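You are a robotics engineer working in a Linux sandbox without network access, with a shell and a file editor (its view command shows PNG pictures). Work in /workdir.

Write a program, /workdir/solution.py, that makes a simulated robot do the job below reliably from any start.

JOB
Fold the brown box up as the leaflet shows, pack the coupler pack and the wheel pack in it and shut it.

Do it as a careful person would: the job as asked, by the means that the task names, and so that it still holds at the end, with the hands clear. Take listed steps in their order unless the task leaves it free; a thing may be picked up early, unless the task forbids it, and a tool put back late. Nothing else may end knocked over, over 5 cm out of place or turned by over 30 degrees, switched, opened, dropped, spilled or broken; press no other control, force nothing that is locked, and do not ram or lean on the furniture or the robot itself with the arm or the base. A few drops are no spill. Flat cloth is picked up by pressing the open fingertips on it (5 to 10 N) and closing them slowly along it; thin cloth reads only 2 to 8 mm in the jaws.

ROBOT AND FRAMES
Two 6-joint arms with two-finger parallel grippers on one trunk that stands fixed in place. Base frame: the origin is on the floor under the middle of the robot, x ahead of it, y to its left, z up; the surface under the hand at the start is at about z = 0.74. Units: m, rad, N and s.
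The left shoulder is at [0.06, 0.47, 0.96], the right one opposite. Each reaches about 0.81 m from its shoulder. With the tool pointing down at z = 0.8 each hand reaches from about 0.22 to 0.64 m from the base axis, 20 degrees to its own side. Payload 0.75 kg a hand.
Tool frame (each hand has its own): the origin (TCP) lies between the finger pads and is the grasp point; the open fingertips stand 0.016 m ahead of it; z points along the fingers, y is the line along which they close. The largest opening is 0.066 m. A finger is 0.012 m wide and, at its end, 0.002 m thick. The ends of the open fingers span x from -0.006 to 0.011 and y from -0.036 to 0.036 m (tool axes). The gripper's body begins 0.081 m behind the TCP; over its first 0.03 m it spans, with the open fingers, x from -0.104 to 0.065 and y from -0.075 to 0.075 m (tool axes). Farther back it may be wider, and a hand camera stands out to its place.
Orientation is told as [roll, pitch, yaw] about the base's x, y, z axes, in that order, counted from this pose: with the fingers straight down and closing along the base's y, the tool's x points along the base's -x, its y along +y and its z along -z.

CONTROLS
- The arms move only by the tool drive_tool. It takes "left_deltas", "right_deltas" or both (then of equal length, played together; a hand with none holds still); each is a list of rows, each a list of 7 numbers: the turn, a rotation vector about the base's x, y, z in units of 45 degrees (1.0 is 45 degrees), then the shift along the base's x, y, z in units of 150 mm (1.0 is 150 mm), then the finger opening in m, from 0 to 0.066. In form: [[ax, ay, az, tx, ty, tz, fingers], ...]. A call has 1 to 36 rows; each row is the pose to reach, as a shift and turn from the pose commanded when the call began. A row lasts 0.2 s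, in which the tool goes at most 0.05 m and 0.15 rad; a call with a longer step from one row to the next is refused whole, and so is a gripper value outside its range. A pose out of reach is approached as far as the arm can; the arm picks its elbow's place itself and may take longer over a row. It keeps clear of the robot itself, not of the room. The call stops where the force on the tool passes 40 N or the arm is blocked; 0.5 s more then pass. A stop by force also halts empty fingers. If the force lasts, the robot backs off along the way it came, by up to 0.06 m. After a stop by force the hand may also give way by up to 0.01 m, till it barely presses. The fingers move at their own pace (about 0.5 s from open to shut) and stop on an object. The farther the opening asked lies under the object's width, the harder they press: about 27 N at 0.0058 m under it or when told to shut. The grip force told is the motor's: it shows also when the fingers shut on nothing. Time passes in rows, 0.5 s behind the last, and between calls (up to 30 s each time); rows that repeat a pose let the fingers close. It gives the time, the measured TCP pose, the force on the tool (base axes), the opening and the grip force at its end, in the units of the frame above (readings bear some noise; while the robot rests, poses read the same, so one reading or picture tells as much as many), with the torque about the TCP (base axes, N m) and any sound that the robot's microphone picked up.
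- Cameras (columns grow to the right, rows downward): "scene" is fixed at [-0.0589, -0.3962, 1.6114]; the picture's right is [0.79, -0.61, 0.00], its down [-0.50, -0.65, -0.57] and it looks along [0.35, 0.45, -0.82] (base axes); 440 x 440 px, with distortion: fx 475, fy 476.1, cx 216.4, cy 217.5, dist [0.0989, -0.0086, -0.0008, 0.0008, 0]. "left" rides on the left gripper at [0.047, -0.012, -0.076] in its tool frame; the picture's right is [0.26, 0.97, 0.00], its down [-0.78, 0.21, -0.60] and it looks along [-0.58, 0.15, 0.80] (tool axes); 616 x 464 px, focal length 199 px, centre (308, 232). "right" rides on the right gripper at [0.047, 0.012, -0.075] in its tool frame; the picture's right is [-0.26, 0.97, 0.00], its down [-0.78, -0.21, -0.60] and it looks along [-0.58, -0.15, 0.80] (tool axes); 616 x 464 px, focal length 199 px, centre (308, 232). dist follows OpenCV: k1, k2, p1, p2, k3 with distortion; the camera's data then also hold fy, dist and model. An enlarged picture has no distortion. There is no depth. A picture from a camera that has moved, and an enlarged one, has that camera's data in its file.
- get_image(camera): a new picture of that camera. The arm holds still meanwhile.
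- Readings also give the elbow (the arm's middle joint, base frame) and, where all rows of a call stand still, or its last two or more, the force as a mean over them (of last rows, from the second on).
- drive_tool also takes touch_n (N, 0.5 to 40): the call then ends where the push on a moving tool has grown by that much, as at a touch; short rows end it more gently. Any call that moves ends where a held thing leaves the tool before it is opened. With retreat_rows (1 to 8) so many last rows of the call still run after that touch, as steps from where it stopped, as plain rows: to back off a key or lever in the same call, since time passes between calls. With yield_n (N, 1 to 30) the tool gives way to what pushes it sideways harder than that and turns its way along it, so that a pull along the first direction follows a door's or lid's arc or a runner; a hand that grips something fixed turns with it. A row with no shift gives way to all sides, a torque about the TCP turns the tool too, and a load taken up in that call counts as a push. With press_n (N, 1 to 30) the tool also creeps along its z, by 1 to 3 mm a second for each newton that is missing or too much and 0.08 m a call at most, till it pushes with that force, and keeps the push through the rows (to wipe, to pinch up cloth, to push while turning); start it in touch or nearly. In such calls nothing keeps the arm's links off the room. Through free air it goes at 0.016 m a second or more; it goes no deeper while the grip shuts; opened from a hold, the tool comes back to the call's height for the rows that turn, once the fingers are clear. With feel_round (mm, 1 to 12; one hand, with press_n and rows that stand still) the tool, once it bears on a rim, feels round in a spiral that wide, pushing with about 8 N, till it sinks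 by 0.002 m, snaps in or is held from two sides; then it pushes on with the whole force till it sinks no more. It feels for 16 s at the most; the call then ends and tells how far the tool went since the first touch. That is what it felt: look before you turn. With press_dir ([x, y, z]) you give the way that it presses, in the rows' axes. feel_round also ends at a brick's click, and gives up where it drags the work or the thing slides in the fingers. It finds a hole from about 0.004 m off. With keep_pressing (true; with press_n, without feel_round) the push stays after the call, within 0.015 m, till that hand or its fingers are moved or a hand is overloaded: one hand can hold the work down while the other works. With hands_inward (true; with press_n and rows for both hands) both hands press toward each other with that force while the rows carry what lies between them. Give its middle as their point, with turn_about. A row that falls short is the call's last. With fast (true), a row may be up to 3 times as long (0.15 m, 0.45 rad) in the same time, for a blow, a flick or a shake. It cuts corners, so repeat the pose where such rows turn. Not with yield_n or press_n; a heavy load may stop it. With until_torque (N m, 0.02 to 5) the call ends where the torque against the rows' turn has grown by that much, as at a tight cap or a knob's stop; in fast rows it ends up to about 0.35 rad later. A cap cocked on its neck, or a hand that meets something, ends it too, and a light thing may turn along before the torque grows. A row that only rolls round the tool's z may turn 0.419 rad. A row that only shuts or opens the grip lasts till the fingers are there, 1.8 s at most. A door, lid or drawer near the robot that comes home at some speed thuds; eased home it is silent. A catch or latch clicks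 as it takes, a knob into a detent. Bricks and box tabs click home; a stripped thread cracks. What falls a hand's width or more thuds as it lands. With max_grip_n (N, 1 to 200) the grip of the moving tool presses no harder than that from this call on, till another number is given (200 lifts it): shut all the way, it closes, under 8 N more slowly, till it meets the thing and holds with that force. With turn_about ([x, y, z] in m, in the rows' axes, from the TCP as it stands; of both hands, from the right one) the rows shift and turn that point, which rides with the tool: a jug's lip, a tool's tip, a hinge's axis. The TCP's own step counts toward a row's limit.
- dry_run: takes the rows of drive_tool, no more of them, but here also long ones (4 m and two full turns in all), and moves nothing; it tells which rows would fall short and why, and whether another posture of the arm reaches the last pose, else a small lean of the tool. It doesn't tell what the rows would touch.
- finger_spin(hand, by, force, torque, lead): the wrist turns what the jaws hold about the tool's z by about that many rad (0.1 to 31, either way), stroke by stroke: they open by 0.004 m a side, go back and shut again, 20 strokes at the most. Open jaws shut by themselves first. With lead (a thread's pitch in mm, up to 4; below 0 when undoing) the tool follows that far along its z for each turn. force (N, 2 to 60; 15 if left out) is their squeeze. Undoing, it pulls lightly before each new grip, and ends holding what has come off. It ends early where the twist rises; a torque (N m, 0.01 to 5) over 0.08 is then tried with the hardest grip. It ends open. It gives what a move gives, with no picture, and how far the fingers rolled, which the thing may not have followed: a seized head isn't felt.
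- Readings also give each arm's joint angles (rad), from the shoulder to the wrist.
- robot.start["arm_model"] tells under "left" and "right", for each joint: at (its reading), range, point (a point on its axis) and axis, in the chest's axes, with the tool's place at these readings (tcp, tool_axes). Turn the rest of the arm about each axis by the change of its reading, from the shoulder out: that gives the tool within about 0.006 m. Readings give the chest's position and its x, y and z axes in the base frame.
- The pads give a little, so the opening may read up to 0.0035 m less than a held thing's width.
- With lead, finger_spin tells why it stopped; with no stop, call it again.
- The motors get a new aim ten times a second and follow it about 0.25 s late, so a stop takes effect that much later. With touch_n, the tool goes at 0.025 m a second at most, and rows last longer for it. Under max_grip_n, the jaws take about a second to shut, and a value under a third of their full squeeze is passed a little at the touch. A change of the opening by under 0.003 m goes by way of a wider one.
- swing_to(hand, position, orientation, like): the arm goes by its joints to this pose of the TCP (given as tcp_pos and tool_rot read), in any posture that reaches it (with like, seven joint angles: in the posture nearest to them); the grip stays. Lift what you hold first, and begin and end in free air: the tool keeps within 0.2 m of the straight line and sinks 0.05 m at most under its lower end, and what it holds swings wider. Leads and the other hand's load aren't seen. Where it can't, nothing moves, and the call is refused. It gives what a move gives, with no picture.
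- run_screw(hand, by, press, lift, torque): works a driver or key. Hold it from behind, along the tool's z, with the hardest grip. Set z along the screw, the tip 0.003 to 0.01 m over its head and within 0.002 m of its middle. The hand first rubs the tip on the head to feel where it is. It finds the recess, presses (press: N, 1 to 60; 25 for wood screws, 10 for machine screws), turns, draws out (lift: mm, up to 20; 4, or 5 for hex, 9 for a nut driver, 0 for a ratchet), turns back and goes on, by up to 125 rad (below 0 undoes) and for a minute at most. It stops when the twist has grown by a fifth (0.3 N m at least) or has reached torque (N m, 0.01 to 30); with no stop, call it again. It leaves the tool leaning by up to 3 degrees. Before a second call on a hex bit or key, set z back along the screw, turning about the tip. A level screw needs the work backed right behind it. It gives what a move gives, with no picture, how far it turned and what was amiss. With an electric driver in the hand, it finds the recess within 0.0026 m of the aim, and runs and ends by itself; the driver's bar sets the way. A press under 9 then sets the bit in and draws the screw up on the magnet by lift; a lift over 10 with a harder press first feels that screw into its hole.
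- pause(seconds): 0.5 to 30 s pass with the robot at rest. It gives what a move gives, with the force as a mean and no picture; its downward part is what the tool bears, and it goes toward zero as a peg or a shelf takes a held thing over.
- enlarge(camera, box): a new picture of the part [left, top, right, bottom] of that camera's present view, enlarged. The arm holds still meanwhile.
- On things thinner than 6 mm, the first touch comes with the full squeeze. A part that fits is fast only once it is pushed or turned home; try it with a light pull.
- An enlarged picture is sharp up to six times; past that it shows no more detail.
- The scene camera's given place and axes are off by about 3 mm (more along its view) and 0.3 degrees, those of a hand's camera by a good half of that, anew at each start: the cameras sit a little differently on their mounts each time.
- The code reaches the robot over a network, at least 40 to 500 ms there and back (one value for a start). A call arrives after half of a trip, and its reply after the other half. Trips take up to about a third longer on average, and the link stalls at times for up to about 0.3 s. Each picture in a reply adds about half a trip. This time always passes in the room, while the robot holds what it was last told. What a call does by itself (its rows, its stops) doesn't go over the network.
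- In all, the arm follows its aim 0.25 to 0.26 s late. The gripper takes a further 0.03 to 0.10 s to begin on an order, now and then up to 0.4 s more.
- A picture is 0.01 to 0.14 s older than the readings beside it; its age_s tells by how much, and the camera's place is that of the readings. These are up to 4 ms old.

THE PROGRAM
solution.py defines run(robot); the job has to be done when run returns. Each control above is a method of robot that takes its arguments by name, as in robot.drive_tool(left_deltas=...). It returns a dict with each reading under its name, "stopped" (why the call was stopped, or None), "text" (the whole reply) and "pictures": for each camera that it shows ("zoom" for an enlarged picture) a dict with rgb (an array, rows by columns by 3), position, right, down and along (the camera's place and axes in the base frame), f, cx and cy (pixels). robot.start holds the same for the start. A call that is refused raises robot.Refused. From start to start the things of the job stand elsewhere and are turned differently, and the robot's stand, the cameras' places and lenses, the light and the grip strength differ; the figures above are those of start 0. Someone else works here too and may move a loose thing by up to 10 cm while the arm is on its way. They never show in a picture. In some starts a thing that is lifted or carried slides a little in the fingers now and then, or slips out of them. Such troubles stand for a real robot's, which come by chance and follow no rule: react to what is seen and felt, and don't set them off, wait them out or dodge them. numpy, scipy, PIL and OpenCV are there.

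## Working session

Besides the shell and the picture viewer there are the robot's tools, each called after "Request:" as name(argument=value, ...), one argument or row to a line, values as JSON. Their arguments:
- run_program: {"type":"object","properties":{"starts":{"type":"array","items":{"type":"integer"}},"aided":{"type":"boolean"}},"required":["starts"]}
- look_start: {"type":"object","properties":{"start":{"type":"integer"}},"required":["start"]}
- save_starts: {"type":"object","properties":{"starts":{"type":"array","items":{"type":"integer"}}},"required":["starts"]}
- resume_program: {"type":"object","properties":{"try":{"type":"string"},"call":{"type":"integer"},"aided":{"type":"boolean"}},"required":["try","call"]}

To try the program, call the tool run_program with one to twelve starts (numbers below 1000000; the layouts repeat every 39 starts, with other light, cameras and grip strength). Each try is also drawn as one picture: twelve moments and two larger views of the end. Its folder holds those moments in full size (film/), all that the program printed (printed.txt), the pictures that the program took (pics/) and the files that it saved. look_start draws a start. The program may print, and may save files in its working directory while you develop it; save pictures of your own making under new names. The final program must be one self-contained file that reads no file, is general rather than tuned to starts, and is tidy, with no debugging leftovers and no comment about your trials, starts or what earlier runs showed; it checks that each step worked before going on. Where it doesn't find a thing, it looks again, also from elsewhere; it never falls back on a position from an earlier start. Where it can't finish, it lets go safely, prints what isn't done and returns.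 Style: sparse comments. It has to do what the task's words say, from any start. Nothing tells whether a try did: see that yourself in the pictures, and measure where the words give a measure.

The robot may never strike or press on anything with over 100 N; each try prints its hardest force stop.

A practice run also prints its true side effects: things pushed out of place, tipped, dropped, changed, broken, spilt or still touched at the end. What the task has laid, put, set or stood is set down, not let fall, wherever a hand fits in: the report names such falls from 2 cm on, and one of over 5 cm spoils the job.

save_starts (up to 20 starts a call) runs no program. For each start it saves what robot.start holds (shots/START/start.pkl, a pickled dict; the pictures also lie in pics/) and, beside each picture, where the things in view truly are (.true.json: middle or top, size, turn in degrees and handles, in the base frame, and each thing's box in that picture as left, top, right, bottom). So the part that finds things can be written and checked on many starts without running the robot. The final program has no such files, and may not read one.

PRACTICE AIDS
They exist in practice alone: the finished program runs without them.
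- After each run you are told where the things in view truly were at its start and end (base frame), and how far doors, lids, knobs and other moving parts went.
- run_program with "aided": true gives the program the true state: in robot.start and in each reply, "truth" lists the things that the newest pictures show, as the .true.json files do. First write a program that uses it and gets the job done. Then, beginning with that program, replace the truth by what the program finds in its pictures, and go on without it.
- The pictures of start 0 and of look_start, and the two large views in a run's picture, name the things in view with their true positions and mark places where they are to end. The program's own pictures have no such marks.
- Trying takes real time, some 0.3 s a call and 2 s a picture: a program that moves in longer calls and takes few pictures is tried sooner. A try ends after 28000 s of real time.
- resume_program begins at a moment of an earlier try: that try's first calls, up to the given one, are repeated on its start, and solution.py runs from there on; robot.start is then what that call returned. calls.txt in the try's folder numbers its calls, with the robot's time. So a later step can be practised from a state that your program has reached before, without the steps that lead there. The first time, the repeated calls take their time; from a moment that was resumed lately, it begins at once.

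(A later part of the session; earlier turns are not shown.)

```bash
cd /workdir && cat dev/eye.py dev/dbg.py dev/main.py dev/main0.py dev/build.py dev/s.py dev/f.sh
```

```text
def sample_blank():
    """Points along all panel edges with their directions, and a map of the flat blank with one panel number per mm."""
    rim, label = [], np.full((520, 320), -1, np.int16)
    for k, (_, _, _, outline) in enumerate(PANELS.values()):
        outline = np.array(outline, float)
        cv2.fillPoly(label, [np.int32(np.round(outline + LABEL_ORIGIN))], k)
        sense = np.sign(cv2.contourArea(np.float32(outline), True))
        for a, b in zip(outline, np.roll(outline, -1, 0)):
            n = int(norm(b - a) / 6)
            rim += [(k, *(a + (b - a) * (i + 0.5) / n), 1.5, *(sense * (b - a) / norm(b - a)), 0) for i in range(n) if n > 1]
    rim = np.array(rim)
    return rim[:, 0].astype(int), rim[:, 1:4], rim[:, 4:], label


def carried_by(name):
    return [NAMES.index(name)] + [k for child in NAMES if PANELS[child][0] == name for k in carried_by(child)]


NAMES, LABEL_ORIGIN = list(PANELS), np.array([160, 200])
RIM_PANEL, RIM_POINT, RIM_ALONG, LABEL = sample_blank()
CELL, PACK = 0.005, np.array([75, 50])
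GROUND = np.dstack([*np.meshgrid(np.arange(0.05, 0.85, CELL), np.arange(-0.7, 0.7, CELL)), np.full((280, 160), TABLE)])
PLAY = np.array([0.6e-3] * 3 + [3e-3] * 3)
FINGERTIPS = {'left': [((243, 172), (0.85, -0.53), (8.4, -33.3, 12)), ((378, 208), (-0.55, -0.83), (7.8, 32.6, 12))],
              'right': [((373, 172), (-0.85, -0.53), (7.5, 34.0, 12)), ((238, 208), (0.55, -0.83), (6.7, -33.0, 12))]}


def unit(v):
    return v / norm(v, axis=-1, keepdims=True)


def dot(a, b):
    return np.sum(a * b, -1)


def ramp(x, low, high):
    return np.clip((x - low) / (high - low), 0, 1)


def read(image, pixels):
    pixels = np.float32(pixels)
    return cv2.remap(image, pixels.reshape(len(pixels), -1, 2), None, cv2.INTER_LINEAR).reshape(pixels.shape[:-1] + image.shape[2:])


class View:
    """A picture, its camera's place and colour maps; `card` is 1 on card, -1 off it and 0 where it is too dark to tell."""

    def __init__(self, picture, arm=None):
        self.rgb, self.f, self.centre = picture['rgb'], picture['f'], np.array([picture['cx'], picture['cy']]) - 0.5
        if 'dist' in picture:
            lens, ideal = [np.array([[self.f, 0, self.centre[0]], [0, f, self.centre[1]], [0, 0, 1]]) for f in (picture['fy'], self.f)]
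            self.rgb = cv2.undistort(self.rgb, lens, np.array(picture['dist'], float), None, ideal)
        self.given = np.array(picture['position']), exp(log(np.c_[picture['right'], picture['down'], picture['along']]))
        self.arm, self.play = arm, np.zeros(6)
        if arm:
            self.q = arm.q
            p, R = chain(arm.side, arm.q)[:2]
            self.given = R.T @ (self.given[0] - p), R.T @ self.given[1]
        self.seat()
        rgb = cv2.GaussianBlur(np.float32(self.rgb), (0, 0), 0.8) + 1
        r, g, b = cv2.split(rgb)
        grey = rgb[(g > 70) & (g < 245) & (r < 1.35 * b)]
        cast = np.median(grey / grey[:, 1:2], 0) if len(grey) else np.ones(3, np.float32)
        unclipped = np.maximum(r, g * (1 + 0.14 * ramp(r, 240, 254)))
        self.light, self.brown = np.maximum(r, g), unclipped - 1.22 * cast[0] / cast[2] * b
        self.card = ramp(self.brown, 6, 16) * (g > 0.42 * r) - ramp(self.brown, 0, -10) * ramp(g, 50, 75)
        r, g, b = cv2.split(rgb / cast)
        self.packs = {'wheel pack': ramp(r - 1.2 * g, 10, 25) * (abs(g - b) < 0.25 * (r - b)),
                      'coupler pack': ramp(np.minimum(g, b) - 1.1 * r, 6, 16) * (b < 1.5 * g)}

    def seat(self):
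        eye, axes = self.given
        if self.arm:
            p, R = self.arm.pose(self.q)
            eye, axes = p + R @ (eye + self.arm.mount - TIP), R @ exp(self.arm.model[SQUINT]) @ axes
        self.eye, self.axes = eye + self.play[:3], exp(self.play[3:]) @ axes

    def skip_floor(self, edge):
        """Short of the table's edge, brown may as well be the floor."""
        normal = np.cross(Y, [edge, 0, TABLE] - self.eye) @ self.axes
        rows, columns = np.indices(self.card.shape) - self.centre[::-1, None, None]
        self.card[columns * normal[0] + rows * normal[1] + self.f * normal[2] > 0] = 0

    def lever(self):
        """How the camera shifts and turns with each number of the arm's model."""
        _, R, P, A = chain(self.arm.side, self.q)
        joints = np.c_[np.cross(A, self.eye - P), A].T
        return np.c_[joints, joints * gravity(self.arm.side, self.q), np.eye(6, 3), np.eye(6, 3, -3) @ R]

    def project(self, points):
        d = (points - self.eye) @ self.axes
        return np.where(d[..., 2:] > 0.01, self.f * d[..., :2] / np.maximum(d[..., 2:], 0.01) + self.centre, -999)

    def ray(self, pixel):
        return unit(self.axes @ [*(pixel - self.centre), self.f])

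    def shadow(self, points, z=TABLE):
        """Where the lines of sight through these points meet a level plane."""
        return self.eye + (points - self.eye) * (z - self.eye[2]) / np.minimum(points[..., 2:] - self.eye[2], -0.01)


def measure_mount(views):
    """How far a hand's camera sits from its given place, from where it sees the open fingertips."""
    light, H, b = np.max([view.light for view in views], 0), 0, 0
    for at, way, tip in FINGERTIPS[views[0].arm.side]:
        patch = cv2.resize(cv2.getRectSubPix(light, (40, 40), at), None, fx=4, fy=4, interpolation=cv2.INTER_CUBIC)
        dark = (np.argwhere(patch < np.mean(np.percentile(patch, [5, 70])))[:, ::-1] - 79.5) / 4
        pixel = at + dark[dark @ way > np.max(dark @ way) - 7].mean(0)
        for view in views:
            ray = view.given[1] @ view.axes.T @ view.ray(pixel)
            across = np.eye(3) - np.outer(ray, ray)
            H, b = H + across, b + across @ (np.array(tip) * MM - view.given[0])
    return np.linalg.solve(H, b)


def fill(shape, polygons):
    mask = np.zeros(shape, np.uint8)
    for polygon in polygons:
        cv2.fillConvexPoly(mask, cv2.convexHull(np.int32(np.clip(polygon, -9999, 9999) * 16)), 1, cv2.LINE_8, 4)
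    return mask


def search(views, box, yaws, within=9.0):
    """The place on the table at which the box's outline explains the views best, and its score."""
    maps = [read(view.card, view.project(GROUND)) for view in views]
    near, best = norm(GROUND[..., :2] - box.place[:2], axis=-1) < within, (-np.inf, box.place)
    for yaw in yaws:
        slabs, score = box.moved([*box.place[:2], yaw]).slabs(), 0
        for view, seen in zip(views, maps):
            mask = fill((161, 161), [(view.shadow(slab)[:, :2] - box.place[:2]) / CELL + 80 for slab in slabs])
            score += cv2.filter2D(seen, -1, np.float32(2.0 * mask - cv2.dilate(mask, np.ones((11, 11)))), borderType=cv2.BORDER_CONSTANT)
        if score[near].max() > best[0]:
            best = score[near].max(), np.r_[GROUND[near][score[near].argmax(), :2], yaw]
    return best


def outline(view, box):
    """Edge points in sight: panel, place, outward direction across the line of sight, and whether no card lies behind."""
    R, t = box.placed()
    along, face = np.einsum('nij,nj->ni', R[RIM_PANEL], RIM_ALONG), R[RIM_PANEL, :, 2]
    out = np.cross(along, face) * box.mirror
    points = np.einsum('nij,nj->ni', R[RIM_PANEL], RIM_POINT * MM) + t[RIM_PANEL]
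    sight = points - view.eye
    points -= 1.5 * MM * face * np.sign(dot(out, sight) * dot(face, sight))[:, None]
    across = unit(np.cross(along, sight))
    across *= np.sign(dot(across, out))[:, None]
    rays, eye = (points + 4 * MM * across - view.eye) @ R, (view.eye - t)[:, None] @ R
    depth = (1.5 * MM - eye[..., 2]) / np.where(rays[..., 2] == 0, 1e-9, rays[..., 2])
    spot = np.int32(np.clip((eye + depth[..., None] * rays)[..., :2] / MM + LABEL_ORIGIN + 0.5, 0, [319, 519]))
    gap = (np.where(LABEL[spot[..., 1], spot[..., 0]] == np.arange(len(R))[:, None], depth, 99).min(0) - 1) * norm(sight, axis=1)
    keep = gap > 0.008
    return RIM_PANEL[keep], points[keep], across[keep], gap[keep] > 1


def probes(view, points, across):
    """Pixels of edge points, the edges' outward normals in the picture, and pixels per metre along these."""
    pixels = view.project(points)
    normal = unit((across @ view.axes)[:, :2])
    return pixels, normal, np.maximum(dot(view.project(points + 1e-4 * across) - pixels, normal) / 1e-4, 1)


def gaps(view, box, reach):
    """How far the card's edges against the table lie outside the expected ones; nan where there is none within reach."""
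    panel, points, across, free = outline(view, box)
    pixels, normal, scale = probes(view, points, across)
    steps = np.arange(-int(reach * 1600) - 8, int(reach * 1600) + 9) / 2
    lines = pixels[:, None] + normal[:, None] * steps[:, None]
    card, brown = read(view.card, lines), read(view.brown, lines)
    fall = brown[:, 5:-7] - brown[:, 7:-5]
    peak = (fall >= np.roll(fall, 1, 1)) & (fall > np.roll(fall, -1, 1)) & (card[:, :-12] > 0.3) & (card[:, 12:] < -0.3)
    peak[:, [0, -1]] = False
    k = np.argmax(peak * fall * np.exp(-(steps[6:-6] / steps[-1]) ** 2), 1)
    a, b, c = [fall[np.arange(len(k)), k + i] for i in (-1, 0, 1)]
    gap = np.where(peak.any(1), steps[k + 6] + 0.25 * (c - a) / np.maximum(2 * b - a - c, 1e-6), np.nan) / scale
    middle = len(steps) // 2
    keep = free & (peak.any(1) | (abs(card[:, middle - 6] * card[:, middle + 6]) > 0.5))
    return panel[keep], points[keep], across[keep], gap[keep]


def wide_gaps(view, box, reach):
    """The same from a search over the table, for a camera that may be far off."""
    found = box.moved(search([view], box, box.place[2] + np.linspace(-2.4, 2.4, 13) * reach, reach)[1])
    panel, seen, across, _ = gaps(view, found, 15 * MM)
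    points = box.world(found.local(seen))
    return panel, points, across, dot(seen - points, across)


def fit(views, box, names=(), reaches=(14, 9, 6, 4, 3, 3), arms=()):
    """Adjust the box's place, the named creases and the given arms' models to the edges."""
    spread = np.r_[0.02, 0.02, 0.1, [0.2] * len(names), np.tile(SPREAD, len(arms))]
    n, first = len(spread), 3 + len(names)
    for reach in np.array(reaches) * MM:
        H, b, parts = np.diag(spread ** -2.0), np.zeros(n), []
        b[first:] = np.ravel([(NOMINAL - arm.model) / SPREAD ** 2 for arm in arms])
        R, t = box.placed()
        for view in views:
            panel, points, across, gap = (gaps if reach < 0.03 else wide_gaps)(view, box, reach)
            J = np.zeros((len(gap), n + 6))
            J[:, :2], J[:, 2] = across[:, :2], np.cross(points - box.world(0 * Z), across)[:, 2]
            for column, name in enumerate(names, 3):
                k, (_, at, way, _) = NAMES.index(name), PANELS[name]
                swing = np.cross(R[k] @ [way[1], -way[0], 0] * box.mirror, points - R[k] @ [*at, 1.5] * MM - t[k])
                J[:, column] = np.isin(panel, carried_by(name)) * dot(swing, across)
            J[:, n:] = -np.c_[across, np.cross(points - view.eye, across)]
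            if view.arm in arms:
                column = first + len(SPREAD) * arms.index(view.arm)
                J[:, column:column + len(SPREAD)] = J[:, n:] @ view.lever()
            weight = np.nan_to_num(1 / (1 + (3 * gap / reach) ** 2)) / (1.5 * MM + reach / 10) ** 2
            A, g = J.T @ (J * weight[:, None]), J.T @ (weight * np.nan_to_num(gap))
            part = np.linalg.solve(A[n:, n:] + np.diag(PLAY ** -2.0), np.c_[A[n:, :n], g[n:] - view.play / PLAY ** 2])
            H += A[:n, :n] - A[:n, n:] @ part[:, :n]
            b += g[:n] - A[:n, n:] @ part[:, n]
            parts.append(part)
        step = np.linalg.solve(H, b)
        box.place = box.place + step[:3]
        for name, by in zip(names, step[3:]):
            box.angle[name] += deg(by)
        for arm, by in zip(arms, step[first:].reshape(-1, len(SPREAD))):
            arm.model = arm.model + by
        for view, part in zip(views, parts):
            view.play = view.play + part[:, n] - part[:, :n] @ step
            view.seat()


def agreement(views, box):
    gap = np.concatenate([gaps(view, box, 3 * MM)[3] for view in views])
    return np.sum(abs(gap) < 2.5 * MM) / max(len(gap), 40)


def overlap(views, box):
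    slabs = box.slabs()
    return sum(float(np.vdot(fill(view.card.shape, [view.project(slab) for slab in slabs]), view.card)) for view in views)


def find_blank(scene):
    found = [(*search([scene], Box(0.37, 0, 0, mirror), rad(np.arange(-60, 61, 2.5))), mirror) for mirror in (1, -1)]
    _, place, mirror = max(found, key=lambda one: one[0])
    box = Box(*place, mirror)
    fit([scene], box)
    return box


def track(views, box, names):
    """Bring the box's place and the named creases into line with the views; False if they do not show it."""
    for far_off in (False, True):
        guess = box.moved(search(views, box, box.place[2] + rad(np.arange(-44, 45, 4)), 0.15)[1] if far_off else box.place)
        for _ in range(2):
            fit(views, guess, reaches=(14, 9, 6))
            for name in names:
                now = guess.angle[name]
                guess.angle[name] = max([now, *range(-40, 121, 4)],
                                        key=lambda a: overlap(views, guess.moved(guess.place, {name: a})) - 6 * abs(a - now))
        fit(views, guess, names)
        if agreement(views, guess) > 0.55:
            box.place = guess.place
            box.angle.update(guess.angle)
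            return True
    return False


def find_pack(views, name, around=(0.4, 0), within=0.6):
    """Roughly where the views show most of a pack's colour; None if that is too little."""
    seen = sum(read(view.packs[name], view.project(GROUND + 0.005 * Z)) for view in views)
    seen = (cv2.GaussianBlur(seen, (0, 0), 4) - cv2.GaussianBlur(seen, (0, 0), 10)) * (norm(GROUND[..., :2] - around[:2], axis=-1) < within)
    return GROUND[np.unravel_index(seen.argmax(), seen.shape)] if seen.max() > 0.1 else None


def measure_pack(view, name, rough):
    """Middle and long axis of a pack seen from above; None unless the whole of it shows."""
    pixels = np.argwhere(view.packs[name] > 0.9)[:, ::-1]
    points = view.shadow(view.eye + np.c_[pixels - view.centre, np.full(len(pixels), view.f)] @ view.axes.T, TABLE + 0.017)
    points = points[norm(points - rough, axis=1) < 0.065]
    if len(points) < 200:
        return None
    middle, size, angle = cv2.minAreaRect(np.float32(points[:, :2] / MM))
    axes, middle = turn(Z, rad(angle + 90 * (size[0] < size[1]))).T[:2], np.r_[np.array(middle) * MM, TABLE]
    excess = np.sort(size)[::-1] - PACK
    if np.all(excess > -5) and np.all(excess < 12):
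        return middle + (np.maximum(excess - 1, 0) * MM / 2 * np.sign(axes @ (middle - view.eye))) @ axes, axes[0]


def find_edge(views):
    """How far ahead the table begins."""
    card = np.array([read(view.card, view.project(GROUND[50:230])) for view in views])
    table = ((card < -0.5).sum(0) > (card > 0.5).sum(0) + 2).mean(0) > 0.2
    return max(GROUND[0, ~table & (GROUND[0, :, 0] < 0.34), 0], default=0)


def find_leaflet(views):
    """The two ends of the leaflet's foot: a straight line on the table behind which everything is brighter."""
    rise, best = 0, (-np.inf, None)
    for view in views:
        pixels = view.project(GROUND)
        light = np.where(read(view.card, pixels) < -0.5, np.log(read(view.light, pixels) + 1), np.nan)
        rise += np.nan_to_num(np.clip(np.gradient(light, axis=1), -0.08, 0.08))
    behind = (GROUND[..., 0] > 0.42) & (GROUND[..., 0] < 0.78) & (abs(GROUND[..., 1]) < 0.3)
    for yaw in rad(np.arange(-30, 31)):
        ends = np.outer([-0.21, 0.21], turn(Z, yaw)[:2, 1])
        score = cv2.filter2D(rise, -1, np.float32(fill((101, 101), [ends / CELL + 50])))[behind]
        if score.max() > best[0]:
            best = score.max(), GROUND[behind][score.argmax(), :2] + ends
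    return best[1]

import sys, pickle, time, traceback, base64, zlib, io
np.set_printoptions(precision=1, suppress=True, linewidth=200)
LOG, TRUTH, NOTES, SNAP = [], {}, [], {}
TN = {'far side': 'right side', 'near side': 'left side', 'far front ear': 'right front ear', 'near front ear': 'left front ear', 'far back ear': 'right back ear', 'near back ear': 'left back ear', 'front': 'front wall', 'top': 'wall top', 'inner': 'inner wall', 'back': 'back wall', 'lid': 'lid', 'far wing': 'right lid wing', 'near wing': 'left lid wing', 'flap': 'lid flap'}
SHORT = {k: ''.join(w[0] for w in k.split()) if ' ' in k else k for k in TN}
LAST = {}
JOB = []
def say(*a):
    NOTES.append(' '.join(str(x) for x in a))
def true_box(T):
    b = T.get('brown box')
    if not b: return None
    m = 1 if abs(b['yaw']) < 90 else -1
    box = Box(*b['centre'][:2], wrap(rad(b['yaw'] + 90 - 90 * m)), m)
    box.seen = set(); A, Bw = [np.array([0, 0, 1.5])], [b['centre']]
    ts = {}
    for k, n in TN.items():
        if m < 0: n = n.replace('right', '#').replace('left', 'right').replace('#', 'left')
        t = TRUTH.get('brown box ' + n)
        if t: box.angle[k] = t['now']
        if 'brown box ' + n in T: box.seen.add(k); ts[k] = t
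    for sg, n in FLANK.items():
        for e in (-1, 1):
            if ear(sg, e) in ts and n + ' side' not in ts:
                p = box.local(ts[ear(sg, e)]['pivot']); box.angle[n + ' side'] = deg(np.arctan2(p[2] - 1.5, sg * p[0] - SIDE_U)); box.seen.add(n + ' side')
    F = box.frames()
    for k, t in ts.items():
        if 'ear' not in k and (PANELS[k][0] == 'floor' or PANELS[k][0] in ts):
            R, o = F[PANELS[k][0]]; A.append(R @ [PANELS[k][1][0], 184.1 if 'wing' in k else PANELS[k][1][1], 1.5] + o); Bw.append(t['pivot'])
    if len(A) > 3 and not b['tilt']:
        a, w = box.world(A)[:, :2], np.array(Bw)[:, :2]; a0, w0 = a - a.mean(0), w - w.mean(0)
        box.place[2] += np.clip((a0[:, 0] * w0[:, 1] - a0[:, 1] * w0[:, 0]).sum() / (a0 ** 2).sum(), -0.009, 0.009)
        box.place[:2] += np.clip((w - box.world(A)[:, :2]).mean(0), -0.0005, 0.0005)
    box.tilt = b['tilt']
    return box
def truth_line(reply):
    T = {t['name']: t for t in reply.get('truth', [])}
    TRUTH.update(T)
    b = true_box(T)
    if not b: return ''
    LAST['box'] = b
    ch = [k for k in TN if k in b.seen and abs(b.angle[k] - LAST.get(k, 0)) > 1.2]
    LAST.update({k: b.angle[k] for k in ch})
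    return f"{b.place[0] * 1000:.0f} {b.place[1] * 1000:.0f} {deg(b.place[2]):.1f} " + (f't{b.tilt} ' if b.tilt else '') + ' '.join(f'{SHORT[k]}={b.angle[k]:.0f}' for k in ch)
_call = Rig.call
def call(self, name, **args):
    r = _call(self, name, **args)
    slim = dict(r, pictures={c: {k: v for k, v in p.items() if k != 'rgb'} for c, p in r['pictures'].items()})
    LOG.append((name, args, slim, {a.side: {k: v for k, v in vars(a).items() if k != 'rows'} for a in self.arms}))
    odd = [l[:130] for l in r['text'].split('\n') if not l.startswith(('left_', 'right_', 'chest', 'clock', 'taken', 'stops so far')) and 'joints allow' not in l]
    f = lambda v: ','.join(f'{x:.0f}' for x in v)
    st = [x.name for x in traceback.extract_stack()]
    if r['pictures']:
        t = truth_line(r)
        if 'view_from' not in st: say(' ', len(LOG) + BASE, 'pic', args['camera'][0], t)
    elif odd or name != 'pause' and 'view_from' not in st and len(args.get('left_deltas', args.get('right_deltas', []))) < 36:
        say(len(LOG) + BASE, f"t{r.get('clock'):.0f}", [x for x in st if x not in ('go', 'call', 'peek', 'pinched', 'picture')][-1], *[f"{a.side[0]}: e {f((a.pose()[0] - a.pose(a.goal)[0]) * 1000)} F {f(a.felt)} w{a.width * 1000:.1f}/{r[a.side + '_grasp_force']:.0f}" + (' BRANCH' if abs(a.q - a.goal).max() > 0.6 else '') for a in self.arms if a.side + '_deltas' in args and (abs(np.array(args[a.side + '_deltas'])[:, :6]).max() > 1e-6 or len(LOG) > 1 and LOG[-2][3][a.side]['told'][1] != a.told[1])], *[('!! ' if 'click' not in o else '** ') + o for o in odd])
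    LAST['clock'] = r.get('clock', LAST.get('clock', 0))
    return r
Rig.call = call
def snapshot(job):
    d = {k: v for k, v in vars(job).items() if k not in ('rig', 'views')}
    SNAP[len(LOG) + BASE] = pickle.dumps(([vars(a) for a in job.rig.arms], job.rig.clicks, vars(job.box), {k: v for k, v in d.items() if k not in ('box', 'fore', 'rear', 'hands', 'angle')}, {k: v for k, v in LAST.items() if k != 'box'}, TRUTH))
def peek(self, hand):
    self.go()
    if PEEK: self.rig.call('get_image', camera=hand.arm.side if hand else 'scene')
Job.peek = peek
LOOKS, SAID = [], {}
def fresh(n, a, t):
    old = SAID.get(n, (0, 0))
    if abs(a - old[0]) > 5 or abs((t or 0) - old[1]) > 5: SAID[n] = a, t or 0; return True
def report(self, what, names, before):
    t = LAST.get('box'); b = self.box
    LOOKS.append((len(LOG), len(self.views), names, before, (b.place.copy(), dict(b.angle)), b.mirror, t and (t.place, t.angle)))
    e = (b.place - (t.place if t else 0)) * [1000, 1000, 57.3]
    say('##', what, len(LOG) + BASE, f"t{LAST['clock']:.0f} at {b.place[0] * 1000:.0f} {b.place[1] * 1000:.0f} {deg(b.place[2]):.1f}" + (f" err {e[0]:.1f} {e[1]:.1f} {e[2]:.1f}" if t else '') + f" q{agreement(self.views, b):.2f}/{len(self.views)}",
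        *[w for w in [f"{SHORT[n]}={b.angle[n]:.0f}" + (f"({t.angle[n]:.0f})" if t and abs(t.angle[n] - b.angle[n]) > 3.5 else '') for n in TN if fresh(n, b.angle[n], t and t.angle[n])]])
    snapshot(self)
_look, _survey = Job.look, Job.survey
def look(self, *names):
    before = self.box.place.copy(), dict(self.box.angle)
    try: _look(self, *names)
    finally: report(self, 'look', names, before)
def survey(self):
    try: _survey(self)
    finally: report(self, 'survey', (), None)
    say('## edge', round(self.edge, 3), 'leaflet', (self.leaflet.ravel() * 1000).round(), [v if v is None else (v[:2] * 1000).round() for v in self.spots.values()])
Job.look, Job.survey = look, survey
def print(*a): say('!!', *a)
def zoom(job, p=(0, 30, 30), r=0.2):
    job.go()
    c = job.scene; d = job.box.world(p) - c['position']; z = d @ c['along']
    u, v, k = c['cx'] + c['f'] * (d @ c['right']) / z, c['cy'] + c['f'] * (d @ c['down']) / z, c['f'] * r / z
    job.rig.call('enlarge', camera='scene', box=[int(max(0, u - k)), int(max(0, v - k)), int(min(440, u + k)), int(min(440, v + k))])
Job.zoom = zoom
def run(robot):
    if STATE:
        job = Job.__new__(Job); rig = job.rig = Rig.__new__(Rig); rig.robot = robot
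        arms, rig.clicks, box, rest, last, truth = pickle.loads(zlib.decompress(base64.b64decode(STATE)))
        rig.arms = [Arm.__new__(Arm) for _ in arms]
        for a, d in zip(rig.arms, arms): vars(a).update(d)
        b = Box(0, 0, 0, 1); vars(b).update(box); job.take_sides(b); vars(job).update(rest); LAST.update(last); TRUTH.update(truth)
    else:
        job = Job(robot); truth_line(robot.start)
        job.scene = {k: v for k, v in robot.start['pictures']['scene'].items() if k != 'rgb'}
    JOB.append(job)
    try:
        main(job); say('## DONE')
    except Exception as e:
        tb = traceback.extract_tb(e.__traceback__)
        say('!! Traceback', ' '.join(f'{f.name}:{f.lineno}' for f in tb), '|', repr(e))
    pickle.dump(LOG, open('log.pkl', 'wb')); pickle.dump(SNAP, open('snap.pkl', 'wb')); pickle.dump(LOOKS, open('looks.pkl', 'wb'))
    open('notes.txt', 'w').write('\n'.join(NOTES) + '\n')
PEEK = True
def main(job):
    job.work()
    job.rig.call('pause', seconds=30); job.picture(job.fore.arm)
    say('## after 30 s', *[f"{n}={LAST['box'].angle[n]:.1f}" for n in ('top', 'back', 'lid', 'flap')], 'was', round(LOOKS[-1][6][1]['lid'], 1))
PEEK = True
def main(job):
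    job.work()
#!/usr/bin/env python3
"""build.py [run:call]  -> solution.py from parts + dev/main.py, then mock"""
import sys, pickle, base64, zlib, os, glob
os.chdir('/workdir')
src = ''.join(open(f'dev/{n}.py').read() for n in ('arm', 'box', 'eye', 'job', 'dbg') if os.path.exists(f'dev/{n}.py'))
state, base, arg = '', 0, sys.argv[1] if len(sys.argv) > 1 else '1'
if ':' in arg:
    d, k = arg.split(':'); base = int(k); d = glob.glob(f'runs/{int(d):03d}_*')[0] if d.isdigit() else 'runs/' + d
    state = base64.b64encode(zlib.compress(pickle.load(open(d + '/snap.pkl', 'rb'))[base])).decode()
    arg = d.split('start')[1]; print('resume', d, base)
open('solution.py', 'w').write(src + f'BASE = {base}\nSTATE = {state!r}\n' + open('dev/main.py').read())
if '-n' not in sys.argv: os.system(f'python3 dev/mock.py {int(arg) % 39}')
#!/usr/bin/env python3
"""s.py run : one compact summary per start"""
import sys, glob, re, itertools
for d in sorted(glob.glob(f'/workdir/runs/{int(sys.argv[1]):03d}_start' + (sys.argv[2] if len(sys.argv) > 2 else '*'))):
    try: L = open(d + '/notes.txt').read().split('\n')
    except OSError: print(d, 'no notes'); continue
    acts, cur, odd, q = [], None, [], []
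    for l in L:
        w = l.split()
        if len(w) > 2 and w[0].isdigit() and w[1][0] == 't' and w[2] in ('raise_side', 'turn_ear', 'rock', 'roll_front', 'seat_tabs', 'raise_back', 'fold_wing', 'fold_flap', 'carry', 'shut_lid', 'reopen', 'press_lid'): cur = w[2].split('_')[-1]
        elif len(w) > 2 and w[2] in ('act', 'take', 'locate') and not cur: cur = {'act': 'slide', 'take': 'centre', 'locate': 'locate'}[w[2]]
        if l.startswith('## look') or l.startswith('## survey'):
            acts.append((cur or w[1], w[2])); cur = None; q.append(float(re.search(r' q([\d.]+)', l)[1]))
        if '!!' in l: odd.append((w[0] if w[0] != '!!' else '') + l[l.index('!!') + 2:][:150])
    g = [(k, list(v)) for k, v in itertools.groupby(acts, lambda a: a[0])]
    last = [l for l in L if l.startswith('## look')][-1:] or ['']
    print(d.split('/')[-1], 'DONE' if '## DONE' in L else 'FAILED', f'qmin {min(q, default=0)}', ' '.join(k + (f'x{len(v)}' if len(v) > 1 else '') + '@' + v[-1][1] for k, v in g))
    for o in odd[:8]: print('    ', o)
f () 
{ 
    awk -v a=$2 -v b=$3 '{k=($1=="##")?$3:$1; if (k+0>0) c=k+0; if (c>=a && c<=b) print}' runs/$1/notes.txt | cut -c1-130 | sed -E 's/ t[0-9]+ / /; s/roll_front //; s/turn_ear //'
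}
```

```bash
cd /workdir && . dev/f.sh; f 057_start402 245 300 | cut -c1-150; echo; f 057_start404 241 262
```

```text
## look 245 at 370 -13 -2.6 err 1.0 -8.7 -0.1 q0.94/2
246 shut_lid l: e 0,2,-1 F -6,2,4 w66.1/0 r: e 0,1,-0 F 2,2,20 w65.8/0
247 shut_lid l: e 1,2,-1 F -6,8,4 w65.8/0
248 shut_lid l: e 2,-1,2 F -4,6,4 w66.1/0 r: e 0,2,0 F -0,-1,-5 w65.8/0
  249 pic r 370 -10 -2.7 fbe=90 nbe=90 back=90 lid=59
250 shut_lid r: e 1,1,-1 F -5,-12,3 w65.8/0
  251 pic r 370 -9 -2.2 fs=87 ns=93 back=87 lid=64 flap=116
252 shut_lid l: e 3,-0,4 F -7,9,6 w65.8/0 r: e -1,2,-2 F 2,-2,2 w65.8/0
  253 pic r 371 -9 -2.5 fs=90 ns=91 lid=74
254 shut_lid l: e -1,2,-2 F -6,7,7 w66.1/0 r: e -0,1,0 F 6,5,-5 w65.8/0
  255 pic r 367 -6 -2.2 ns=93 back=89 lid=94 flap=86
256 shut_lid r: e -3,-3,-9 F 5,3,14 w65.8/0
  257 pic r 368 -6 -2.2 ns=91
## look 261 at 369 -21 -2.6 err 1.0 -12.9 -0.0 q0.87/2 back=83(88) lid=91 fw=71(88) nw=75(90) flap=93(86)
262 take l: e -2,3,-1 F 3,-0,-2 w66.1/0 r: e 7,11,29 F -6,-8,32 w34.5/0
263 take r: e 7,17,30 F -1,-0,29 w8.7/30
!! While trying to fold the far wing: the left hand cannot reach [ 0.5 -0.1  0.8].
264 let_go l: e 0,0,-0 F 0,-2,-3 w66.1/0 r: e 0,0,-0 F 1,1,10 w8.7/30
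265 let_go l: e 1,0,4 F 1,0,-4 w66.1/0 r: e 1,0,-2 F 1,-0,-7 w26.7/0
## look 268 at 372 -2 0.1 err 1.1 -10.2 0.2 q0.90/2 lid=90 flap=98(92)
269 take l: e -2,-1,-2 F -1,0,2 w66.1/0 r: e 6,10,29 F -4,-6,32 w34.5/0
270 take r: e 6,15,30 F -6,-4,28 w8.7/30
!! While trying to fold the far wing: the left hand cannot reach [ 0.5 -0.1  0.8].
271 let_go l: e 2,0,2 F 0,-0,-4 w66.1/0 r: e 1,-0,0 F 2,1,9 w8.7/30
272 let_go l: e 1,0,4 F 6,-4,1 w66.1/0 r: e 1,2,3 F 0,-1,-4 w26.7/0
## look 275 at 377 7 0.1 err 1.2 -12.1 -0.3 q0.86/2 lid=90(95) fw=65(88) flap=95(84)
276 take l: e -0,1,-2 F -2,2,1 w66.1/0 r: e 7,9,29 F -4,-6,29 w34.5/0
277 take r: e 7,13,29 F -7,-9,27 w9.3/30
!! While trying to fold the far wing: the left hand cannot reach [ 0.5 -0.1  0.8].
278 let_go l: e 0,0,1 F -0,0,-4 w66.1/0 r: e -0,0,1 F 1,1,12 w8.7/30
279 let_go l: e 0,1,3 F 2,-2,-2 w66.1/0 r: e 2,1,3 F 1,-0,-4 w26.7/0
## look 282 at 383 18 -0.1 err 1.2 -11.8 -0.1 q0.86/2
283 take l: e -1,-1,-2 F -4,3,0 w66.1/0 r: e 6,9,29 F -3,-5,30 w34.5/0
284 take r: e 6,11,30 F -4,-5,29 w8.7/30
!! While trying to fold the far wing: the left hand cannot reach [ 0.5 -0.1  0.8].
285 let_go l: e 0,-1,2 F 1,-2,-5 w66.1/0 r: e -0,-1,-1 F 1,1,10 w8.7/31
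286 let_go l: e 1,0,4 F 0,-1,-3 w66.1/0 r: e 1,1,2 F 0,1,-4 w26.7/0
## look 289 at 389 28 -0.4 err 1.0 -11.5 -0.4 q0.86/2
!! While trying to shut the lid: could not fold the far wing.
290 let_go l: e -0,1,1 F -1,-1,-5 w66.1/0 r: e -2,-2,-1 F 7,6,2 w65.8/0
291 let_go l: e 0,1,4 F 2,-0,-3 w66.1/0 r: e -2,1,1 F 0,2,-4 w65.8/0
## look 294 at 389 28 -0.4 err 1.3 -12.1 -0.4 q0.85/2
  296 pic r 388 40 0.0 

## look 241 at 361 -17 0.1 err -2.8 -5.1 -0.3 q0.79/2
242 shut_lid l: e -0,0,-1 F -6,2,4 w65.9/0 r: e 1,-1,0 F 2,1,20 w65.7/0
243 shut_lid l: e 1,1,-1 F -7,10,4 w65.7/0
244 shut_lid l: e 2,-2,2 F -7,8,5 w65.9/0 r: e 2,-0,-0 F -0,0,-6 w65.9/0
  245 pic r 364 -19 -0.0 ns=91 nbe=90 back=90 lid=58
246 shut_lid r: e 3,0,0 F -6,-10,2 w65.9/0
  247 pic r 365 -18 0.3 fs=91 ns=89 flap=120
248 shut_lid l: e 2,-2,4 F -8,10,6 w65.9/0 r: e -2,2,-1 F 3,-2,3 w65.9/0
  249 pic r 365 -18 0.3 lid=70 flap=123
250 shut_lid l: e -1,-1,-2 F -8,10,8 w65.9/0 r: e -2,-2,-4 F 6,5,-5 w65.9/0
  251 pic r 363 -17 0.4 fs=90 lid=92 flap=88
252 shut_lid r: e -6,-5,-9 F -0,-1,14 w65.9/0
  253 pic r 363 -17 0.1 
## look 257 at 360 -23 0.0 err -3.2 -4.9 -0.4 q0.91/2 back=83(88) lid=91 fw=71(89) nw=74(90) flap=100(87)
258 take l: e -1,2,-1 F 7,-4,0 w65.9/0 r: e 7,8,28 F -6,-10,36 w34.7/0
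259 take r: e 7,16,30 F -3,-2,33 w8.6/33
!! While trying to fold the far wing: the left hand cannot reach [ 0.5 -0.1  0.8].
260 let_go l: e 1,2,-2 F -1,0,-5 w65.9/0 r: e 0,1,0 F 0,2,14 w8.6/33
261 let_go l: e 0,2,1 F -0,-1,-5 w65.9/0 r: e 1,0,-2 F -1,0,-4 w26.7/0
```

```bash
cd /workdir && . dev/f.sh; f 057_start410 135 170; echo; f 057_start411 165 203
```

```text
## look 135 at 370 -8 -2.7 err -0.7 4.0 0.2 q0.97/2 front=22
136 l: e -1,-0,-0 F 0,1,20 w19.7/0 r: e -2,-2,0 F 6,6,2 w65.8/0
138 r: e 2,4,2 F -2,-4,6 w65.8/0
  139 pic r 373 -10 -2.2 ns=88 ffe=90 nfe=90 front=90 top=65 inner=24 back=0
140 r: e 1,0,-0 F -6,-8,4 w47.8/0
  141 pic r 373 -10 -2.2 front=88 top=78
142 r: e 0,-0,-2 F -5,-9,6 w41.0/0
  143 pic r 373 -10 -2.2 ns=90 top=97
144 r: e -0,2,7 F 3,6,1 w34.4/1 !! stopped in row 4 (right hand): the held thing left the tool; the commanded pose
145 l: e 1,1,-0 F -6,5,21 w19.7/0 r: e -2,-1,-3 F -6,-6,5 w31.7/1
  146 pic r 374 -10 -2.0 fs=90 front=89 inner=55
147 r: e -2,2,3 F -6,-5,5 w27.0/1
  148 pic r 374 -11 -2.1 inner=61
149 squeeze_front l: e 1,0,0 F -5,6,11 w19.7/0 r: e -1,2,2 F -3,-3,4 w27.0/1
  150 pic r 374 -12 -2.0 inner=62
151 squeeze_front r: e -1,1,1 F -4,-3,5 w27.2/1
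  152 pic r 374 -12 -1.8 
153 squeeze_front r: e -2,-1,1 F 4,8,-6 w8.3/29
  154 pic r 373 -15 -2.1 top=71 inner=109
155 squeeze_front r: e 0,1,2 F 4,8,14 w8.8/12 ** heard: click, click
  156 pic r 373 -15 -2.4 top=80 inner=100
157 squeeze_front r: e 0,-3,-68 F 1,2,2 w22.1/0 !! stopped in row 5 (right hand): the force on the tool passed its limit at 4
!! While trying to lock the front wall: a hand was stopped on its way.
158 let_go l: e -0,-0,-0 F 7,-6,-6 w37.8/0 r: e 1,0,1 F -0,0,-5 w26.1/0
159 let_go l: e -1,1,-0 F 4,-4,-4 w37.8/0 r: e 0,-1,-0 F -2,-3,-6 w44.2/0
## look 162 at 371 -11 -1.8 err -0.5 3.4 0.4 q0.94/2 ffe=101(90) front=92 top=52(81) inner=130(98)
163 seat_tabs l: e 1,2,2 F -1,-0,-4 w65.8/0 r: e -2,-1,-5 F 9,9,22 w39.8/0
  164 pic r 371 -15 -2.1 top=91 inner=88
165 seat_tabs r: e -1,-2,-5 F 6,9,25 w40.0/0
  166 pic r 369 -18 -2.3 
## look 169 at 369 -16 -2.0 err -0.1 3.4 0.4 q0.94/2 top=52(91) inner=137(88)
170 take l: e -0,-1,-1 F -5,3,-1 w65.8/0 r: e 1,1,-0 F 3,3,3 w36.0/0

## look 165 at 365 -10 -1.6 err 4.6 -0.8 -0.1 q0.96/2 ns=90 front=22(18) inner=-8(1)
166 l: e -2,-1,0 F -3,4,25 w19.9/1 r: e -1,-3,-1 F 6,6,1 w65.8/0
168 r: e 1,2,2 F -4,-6,6 w66.0/0
  169 pic r 363 -8 -0.4 fs=88 ns=88 ffe=90 nfe=91 front=90 top=55 inner=35 back=0
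170 r: e 0,1,0 F -5,-7,4 w48.2/0
  171 pic r 363 -8 -0.4 top=65
172 r: e -1,-0,-4 F -4,-8,5 w41.3/0
  173 pic r 363 -8 -0.4 fs=89 ns=89 top=87
174 r: e -0,1,5 F 0,2,-0 w34.3/2 !! stopped in row 4 (right hand): the held thing left the tool; the commanded pos
175 l: e 0,-2,0 F 2,-3,0 w19.9/0 r: e -1,1,5 F 1,2,2 w34.7/1 !! stopped in row 2 (right hand): the held thing left
176 l: e 1,-2,1 F 1,-2,1 w19.8/0 r: e -1,-0,-2 F 1,1,2 w31.1/2 !! stopped in row 1 (right hand): the held thing le
177 l: e -0,-1,-0 F -1,-1,18 w19.4/0 r: e -2,-0,-3 F -4,-4,6 w31.1/2
  178 pic r 364 -9 -0.7 nfe=90 top=98 inner=52
179 r: e -1,0,0 F 3,4,-2 w29.6/1 !! stopped in row 3 (right hand): the held thing left the tool; the commanded pos
180 l: e 1,-0,0 F 0,-2,17 w19.7/0 r: e -1,1,0 F -1,-2,7 w27.7/3
  181 pic r 364 -8 -0.4 inner=60
182 squeeze_front l: e -0,-0,-1 F -1,3,8 w19.7/0 r: e -0,1,1 F -6,-9,8 w27.0/4
  183 pic r 364 -8 -0.4 
184 squeeze_front r: e -1,1,-2 F -7,-6,3 w27.7/1
  185 pic r 364 -9 -0.3 front=89 inner=62
186 squeeze_front r: e -3,-1,-2 F 4,8,-6 w8.4/28
  187 pic r 363 -11 -1.2 top=71 inner=109
188 squeeze_front r: e -0,0,2 F -3,-2,18 w9.0/8
  189 pic r 362 -11 -1.2 top=79 inner=101
190 squeeze_front r: e -0,-2,-69 F -2,-1,0 w16.4/0 !! stopped in row 2 (right hand): the force on the tool passed its limit a
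!! While trying to lock the front wall: a hand was stopped on its way.
191 let_go l: e 0,-1,0 F 6,-5,-5 w37.8/0 r: e 3,2,3 F 4,5,-4 w26.4/0
192 let_go l: e -1,1,-0 F 6,-5,-5 w37.8/0 r: e 1,-0,1 F -2,-2,-5 w44.4/0
## look 195 at 367 -12 -1.3 err 4.6 -1.8 -0.0 q0.94/2 ffe=96(90) nfe=111(90) front=92 top=51(80) inner=130(99)
196 seat_tabs l: e 0,1,4 F -1,1,-4 w65.8/0 r: e -2,-0,-6 F 5,4,19 w40.0/0 ** heard: click, click
  197 pic r 362 -10 -1.2 top=89 inner=90
198 seat_tabs r: e -1,-1,-7 F 4,7,24 w40.0/0
  199 pic r 361 -12 -1.2 top=91 inner=89
## look 202 at 365 -15 -1.4 err 4.4 -1.1 -0.2 q0.95/2 top=53(91) inner=136(88)
203 take l: e -0,-0,0 F -1,1,0 w65.8/0 r: e -1,2,-0 F 0,2,4 w36.0/0
```

```bash
cd /workdir && for s in 401 402 403 404 407 409 410 411; do echo $s $(grep -E '^## (look|survey)' runs/057_start$s/notes.txt | awk '{printf "%.0f/%.0f ", $10, $11}'); grep -B3 -m1 -A0 'nothing' /dev/null; awk '/shut_lid/{l=$0} /^## look/{if(l){print "   ",l; print "   ",$0; exit}}' runs/057_start$s/notes.txt | cut -c1-150; done; cat runs/057_start402/printed.txt | cut -c1-300 | head -20; ls runs/057_start402
```

```text
401 0/-2 -0/-2 0/-2 0/-2 1/-3 0/-3 0/-2 0/-2 1/-2 0/-2 0/-2 -0/-2 0/-2 -0/-2 -0/-2 -0/-2 0/-2 1/-2 1/-2 1/-2 1/-2 1/-2 0/-2 0/-2 0/-2 0/-3 0/-2 0/-3 1/-3 0/-2 -0/-3
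    303 t797 shut_lid r: e -2,-5,-9 F 1,0,13 w65.9/0
    ## look 308 t813 at 366 -19 -3.4 err -0.2 -3.2 -0.0 q0.87/2 back=87 lid=89(95) fw=78(89) nw=76(89) flap=95(85)
402 1/-8 1/-8 1/-8 1/-8 2/-8 1/-8 1/-8 1/-8 1/-8 2/-8 2/-8 2/-8 1/-8 2/-8 1/-8 2/-7 1/-8 -0/-8 0/-9 1/-9 1/-9 1/-9 1/-9 1/-9 1/-13 1/-10 1/-12 1/-12 1/-12 1/-12
    256 t672 shut_lid r: e -3,-3,-9 F 5,3,14 w65.8/0
    ## look 261 t688 at 369 -21 -2.6 err 1.0 -12.9 -0.0 q0.87/2 back=83(88) lid=91 fw=71(88) nw=75(90) flap=93(86)
403 -5/-2 -6/-2 -5/-3 -5/-2 -5/-2 -5/-3 -6/-3 -5/-2 -5/-2 -5/-2 -5/-3 -5/-2 -5/-2 -5/-2 -5/-2 -4/-1 -5/-2 -5/-2 -5/-2 -5/-2 -4/-2 -4/-2 -5/-4
    252 t636 shut_lid r: e -4,-5,-10 F 2,3,12 w66.0/0
    ## look 257 t651 at 368 -16 -2.4 err -4.8 -4.1 -0.2 q0.83/2 back=87 lid=89(93) fw=71(88) nw=72(90) flap=102(86)
404 -3/-4 -3/-4 -3/-4 -3/-4 -3/-3 -4/-4 -4/-4 -3/-4 -3/-4 -3/-4 -3/-4 -3/-5 -3/-4 -3/-3 -3/-4 -3/-4 -3/-5 -3/-4 -2/-4 -3/-5 -3/-5 -3/-5 -3/-5 -3/-5 -3/-5 -3/-5 -3/-4 -3/-4
    252 t668 shut_lid r: e -6,-5,-9 F -0,-1,14 w65.9/0
    ## look 257 t683 at 360 -23 0.0 err -3.2 -4.9 -0.4 q0.91/2 back=83(88) lid=91 fw=71(89) nw=74(90) flap=100(87)
407 1/-7 1/-7 1/-7 1/-6 1/-7 1/-7 1/-7 1/-6 1/-7 0/-7 1/-7 1/-7 2/-7 2/-7 2/-7 1/-6 2/-6 2/-6 2/-7 1/-7 2/-7 2/-8 2/-7 2/-7 2/-7
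    253 t676 shut_lid r: e -4,-4,-10 F 2,3,14 w65.8/0
    ## look 258 t691 at 367 -16 -2.4 err 2.0 -7.0 -0.3 q0.82/2 back=88 lid=87(94) fw=77(89) flap=88
409 -3/6 -3/6 -4/6 -4/6 -4/6 -4/6 -5/6 -5/6 -5/6 -5/6 -5/7 -4/6 -4/6 -4/6 -4/6 -4/7 -4/6 -4/6 -4/5 -4/5 -4/5 -4/5 -4/5 -4/5 -3/4
    263 t657 shut_lid r: e -6,-2,-9 F 2,1,14 w66.0/0
    ## look 268 t672 at 366 -19 -1.8 err -3.2 3.5 0.1 q0.88/2 back=84 lid=91 fw=71(90) nw=72(90) flap=96(87)
410 -1/3 -1/3 -1/4 -1/4 -1/4 -1/4 -1/4 -1/4 -1/4 -1/4 -1/4 -0/4 -0/4 -0/4 -1/4 -0/3 -0/3 0/3 -0/3 0/3 0/2 0/2 -0/2 0/-0
    250 t753 shut_lid r: e -3,-3,-9 F 5,3,13 w65.9/0
    ## look 255 t769 at 363 -24 1.0 err 0.2 -0.0 0.2 q0.88/2 back=83(88) lid=91 fw=72(90) nw=71(90) flap=95(87)
411 4/-2 4/-1 4/-1 4/-1 4/-1 4/-2 4/-1 4/-2 4/-1 4/-2 4/-1 4/-1 4/-1 4/-2 4/-1 4/-1 4/-1 5/-1 5/-2 4/-1 4/-3 5/-2 4/-2 5/-3 4/-3 5/-3 4/-3
    283 t766 shut_lid r: e -4,-3,-10 F 7,3,14 w66.0/0
    ## look 288 t782 at 371 -16 -2.7 err 4.4 -3.3 -0.2 q0.89/2 back=85 lid=90(93) fw=79(90) nw=73(90) flap=92(87)
calls.txt
film
film.png
log.pkl
looks.pkl
notes.txt
pics
printed.txt
snap.pkl
solution.py
```

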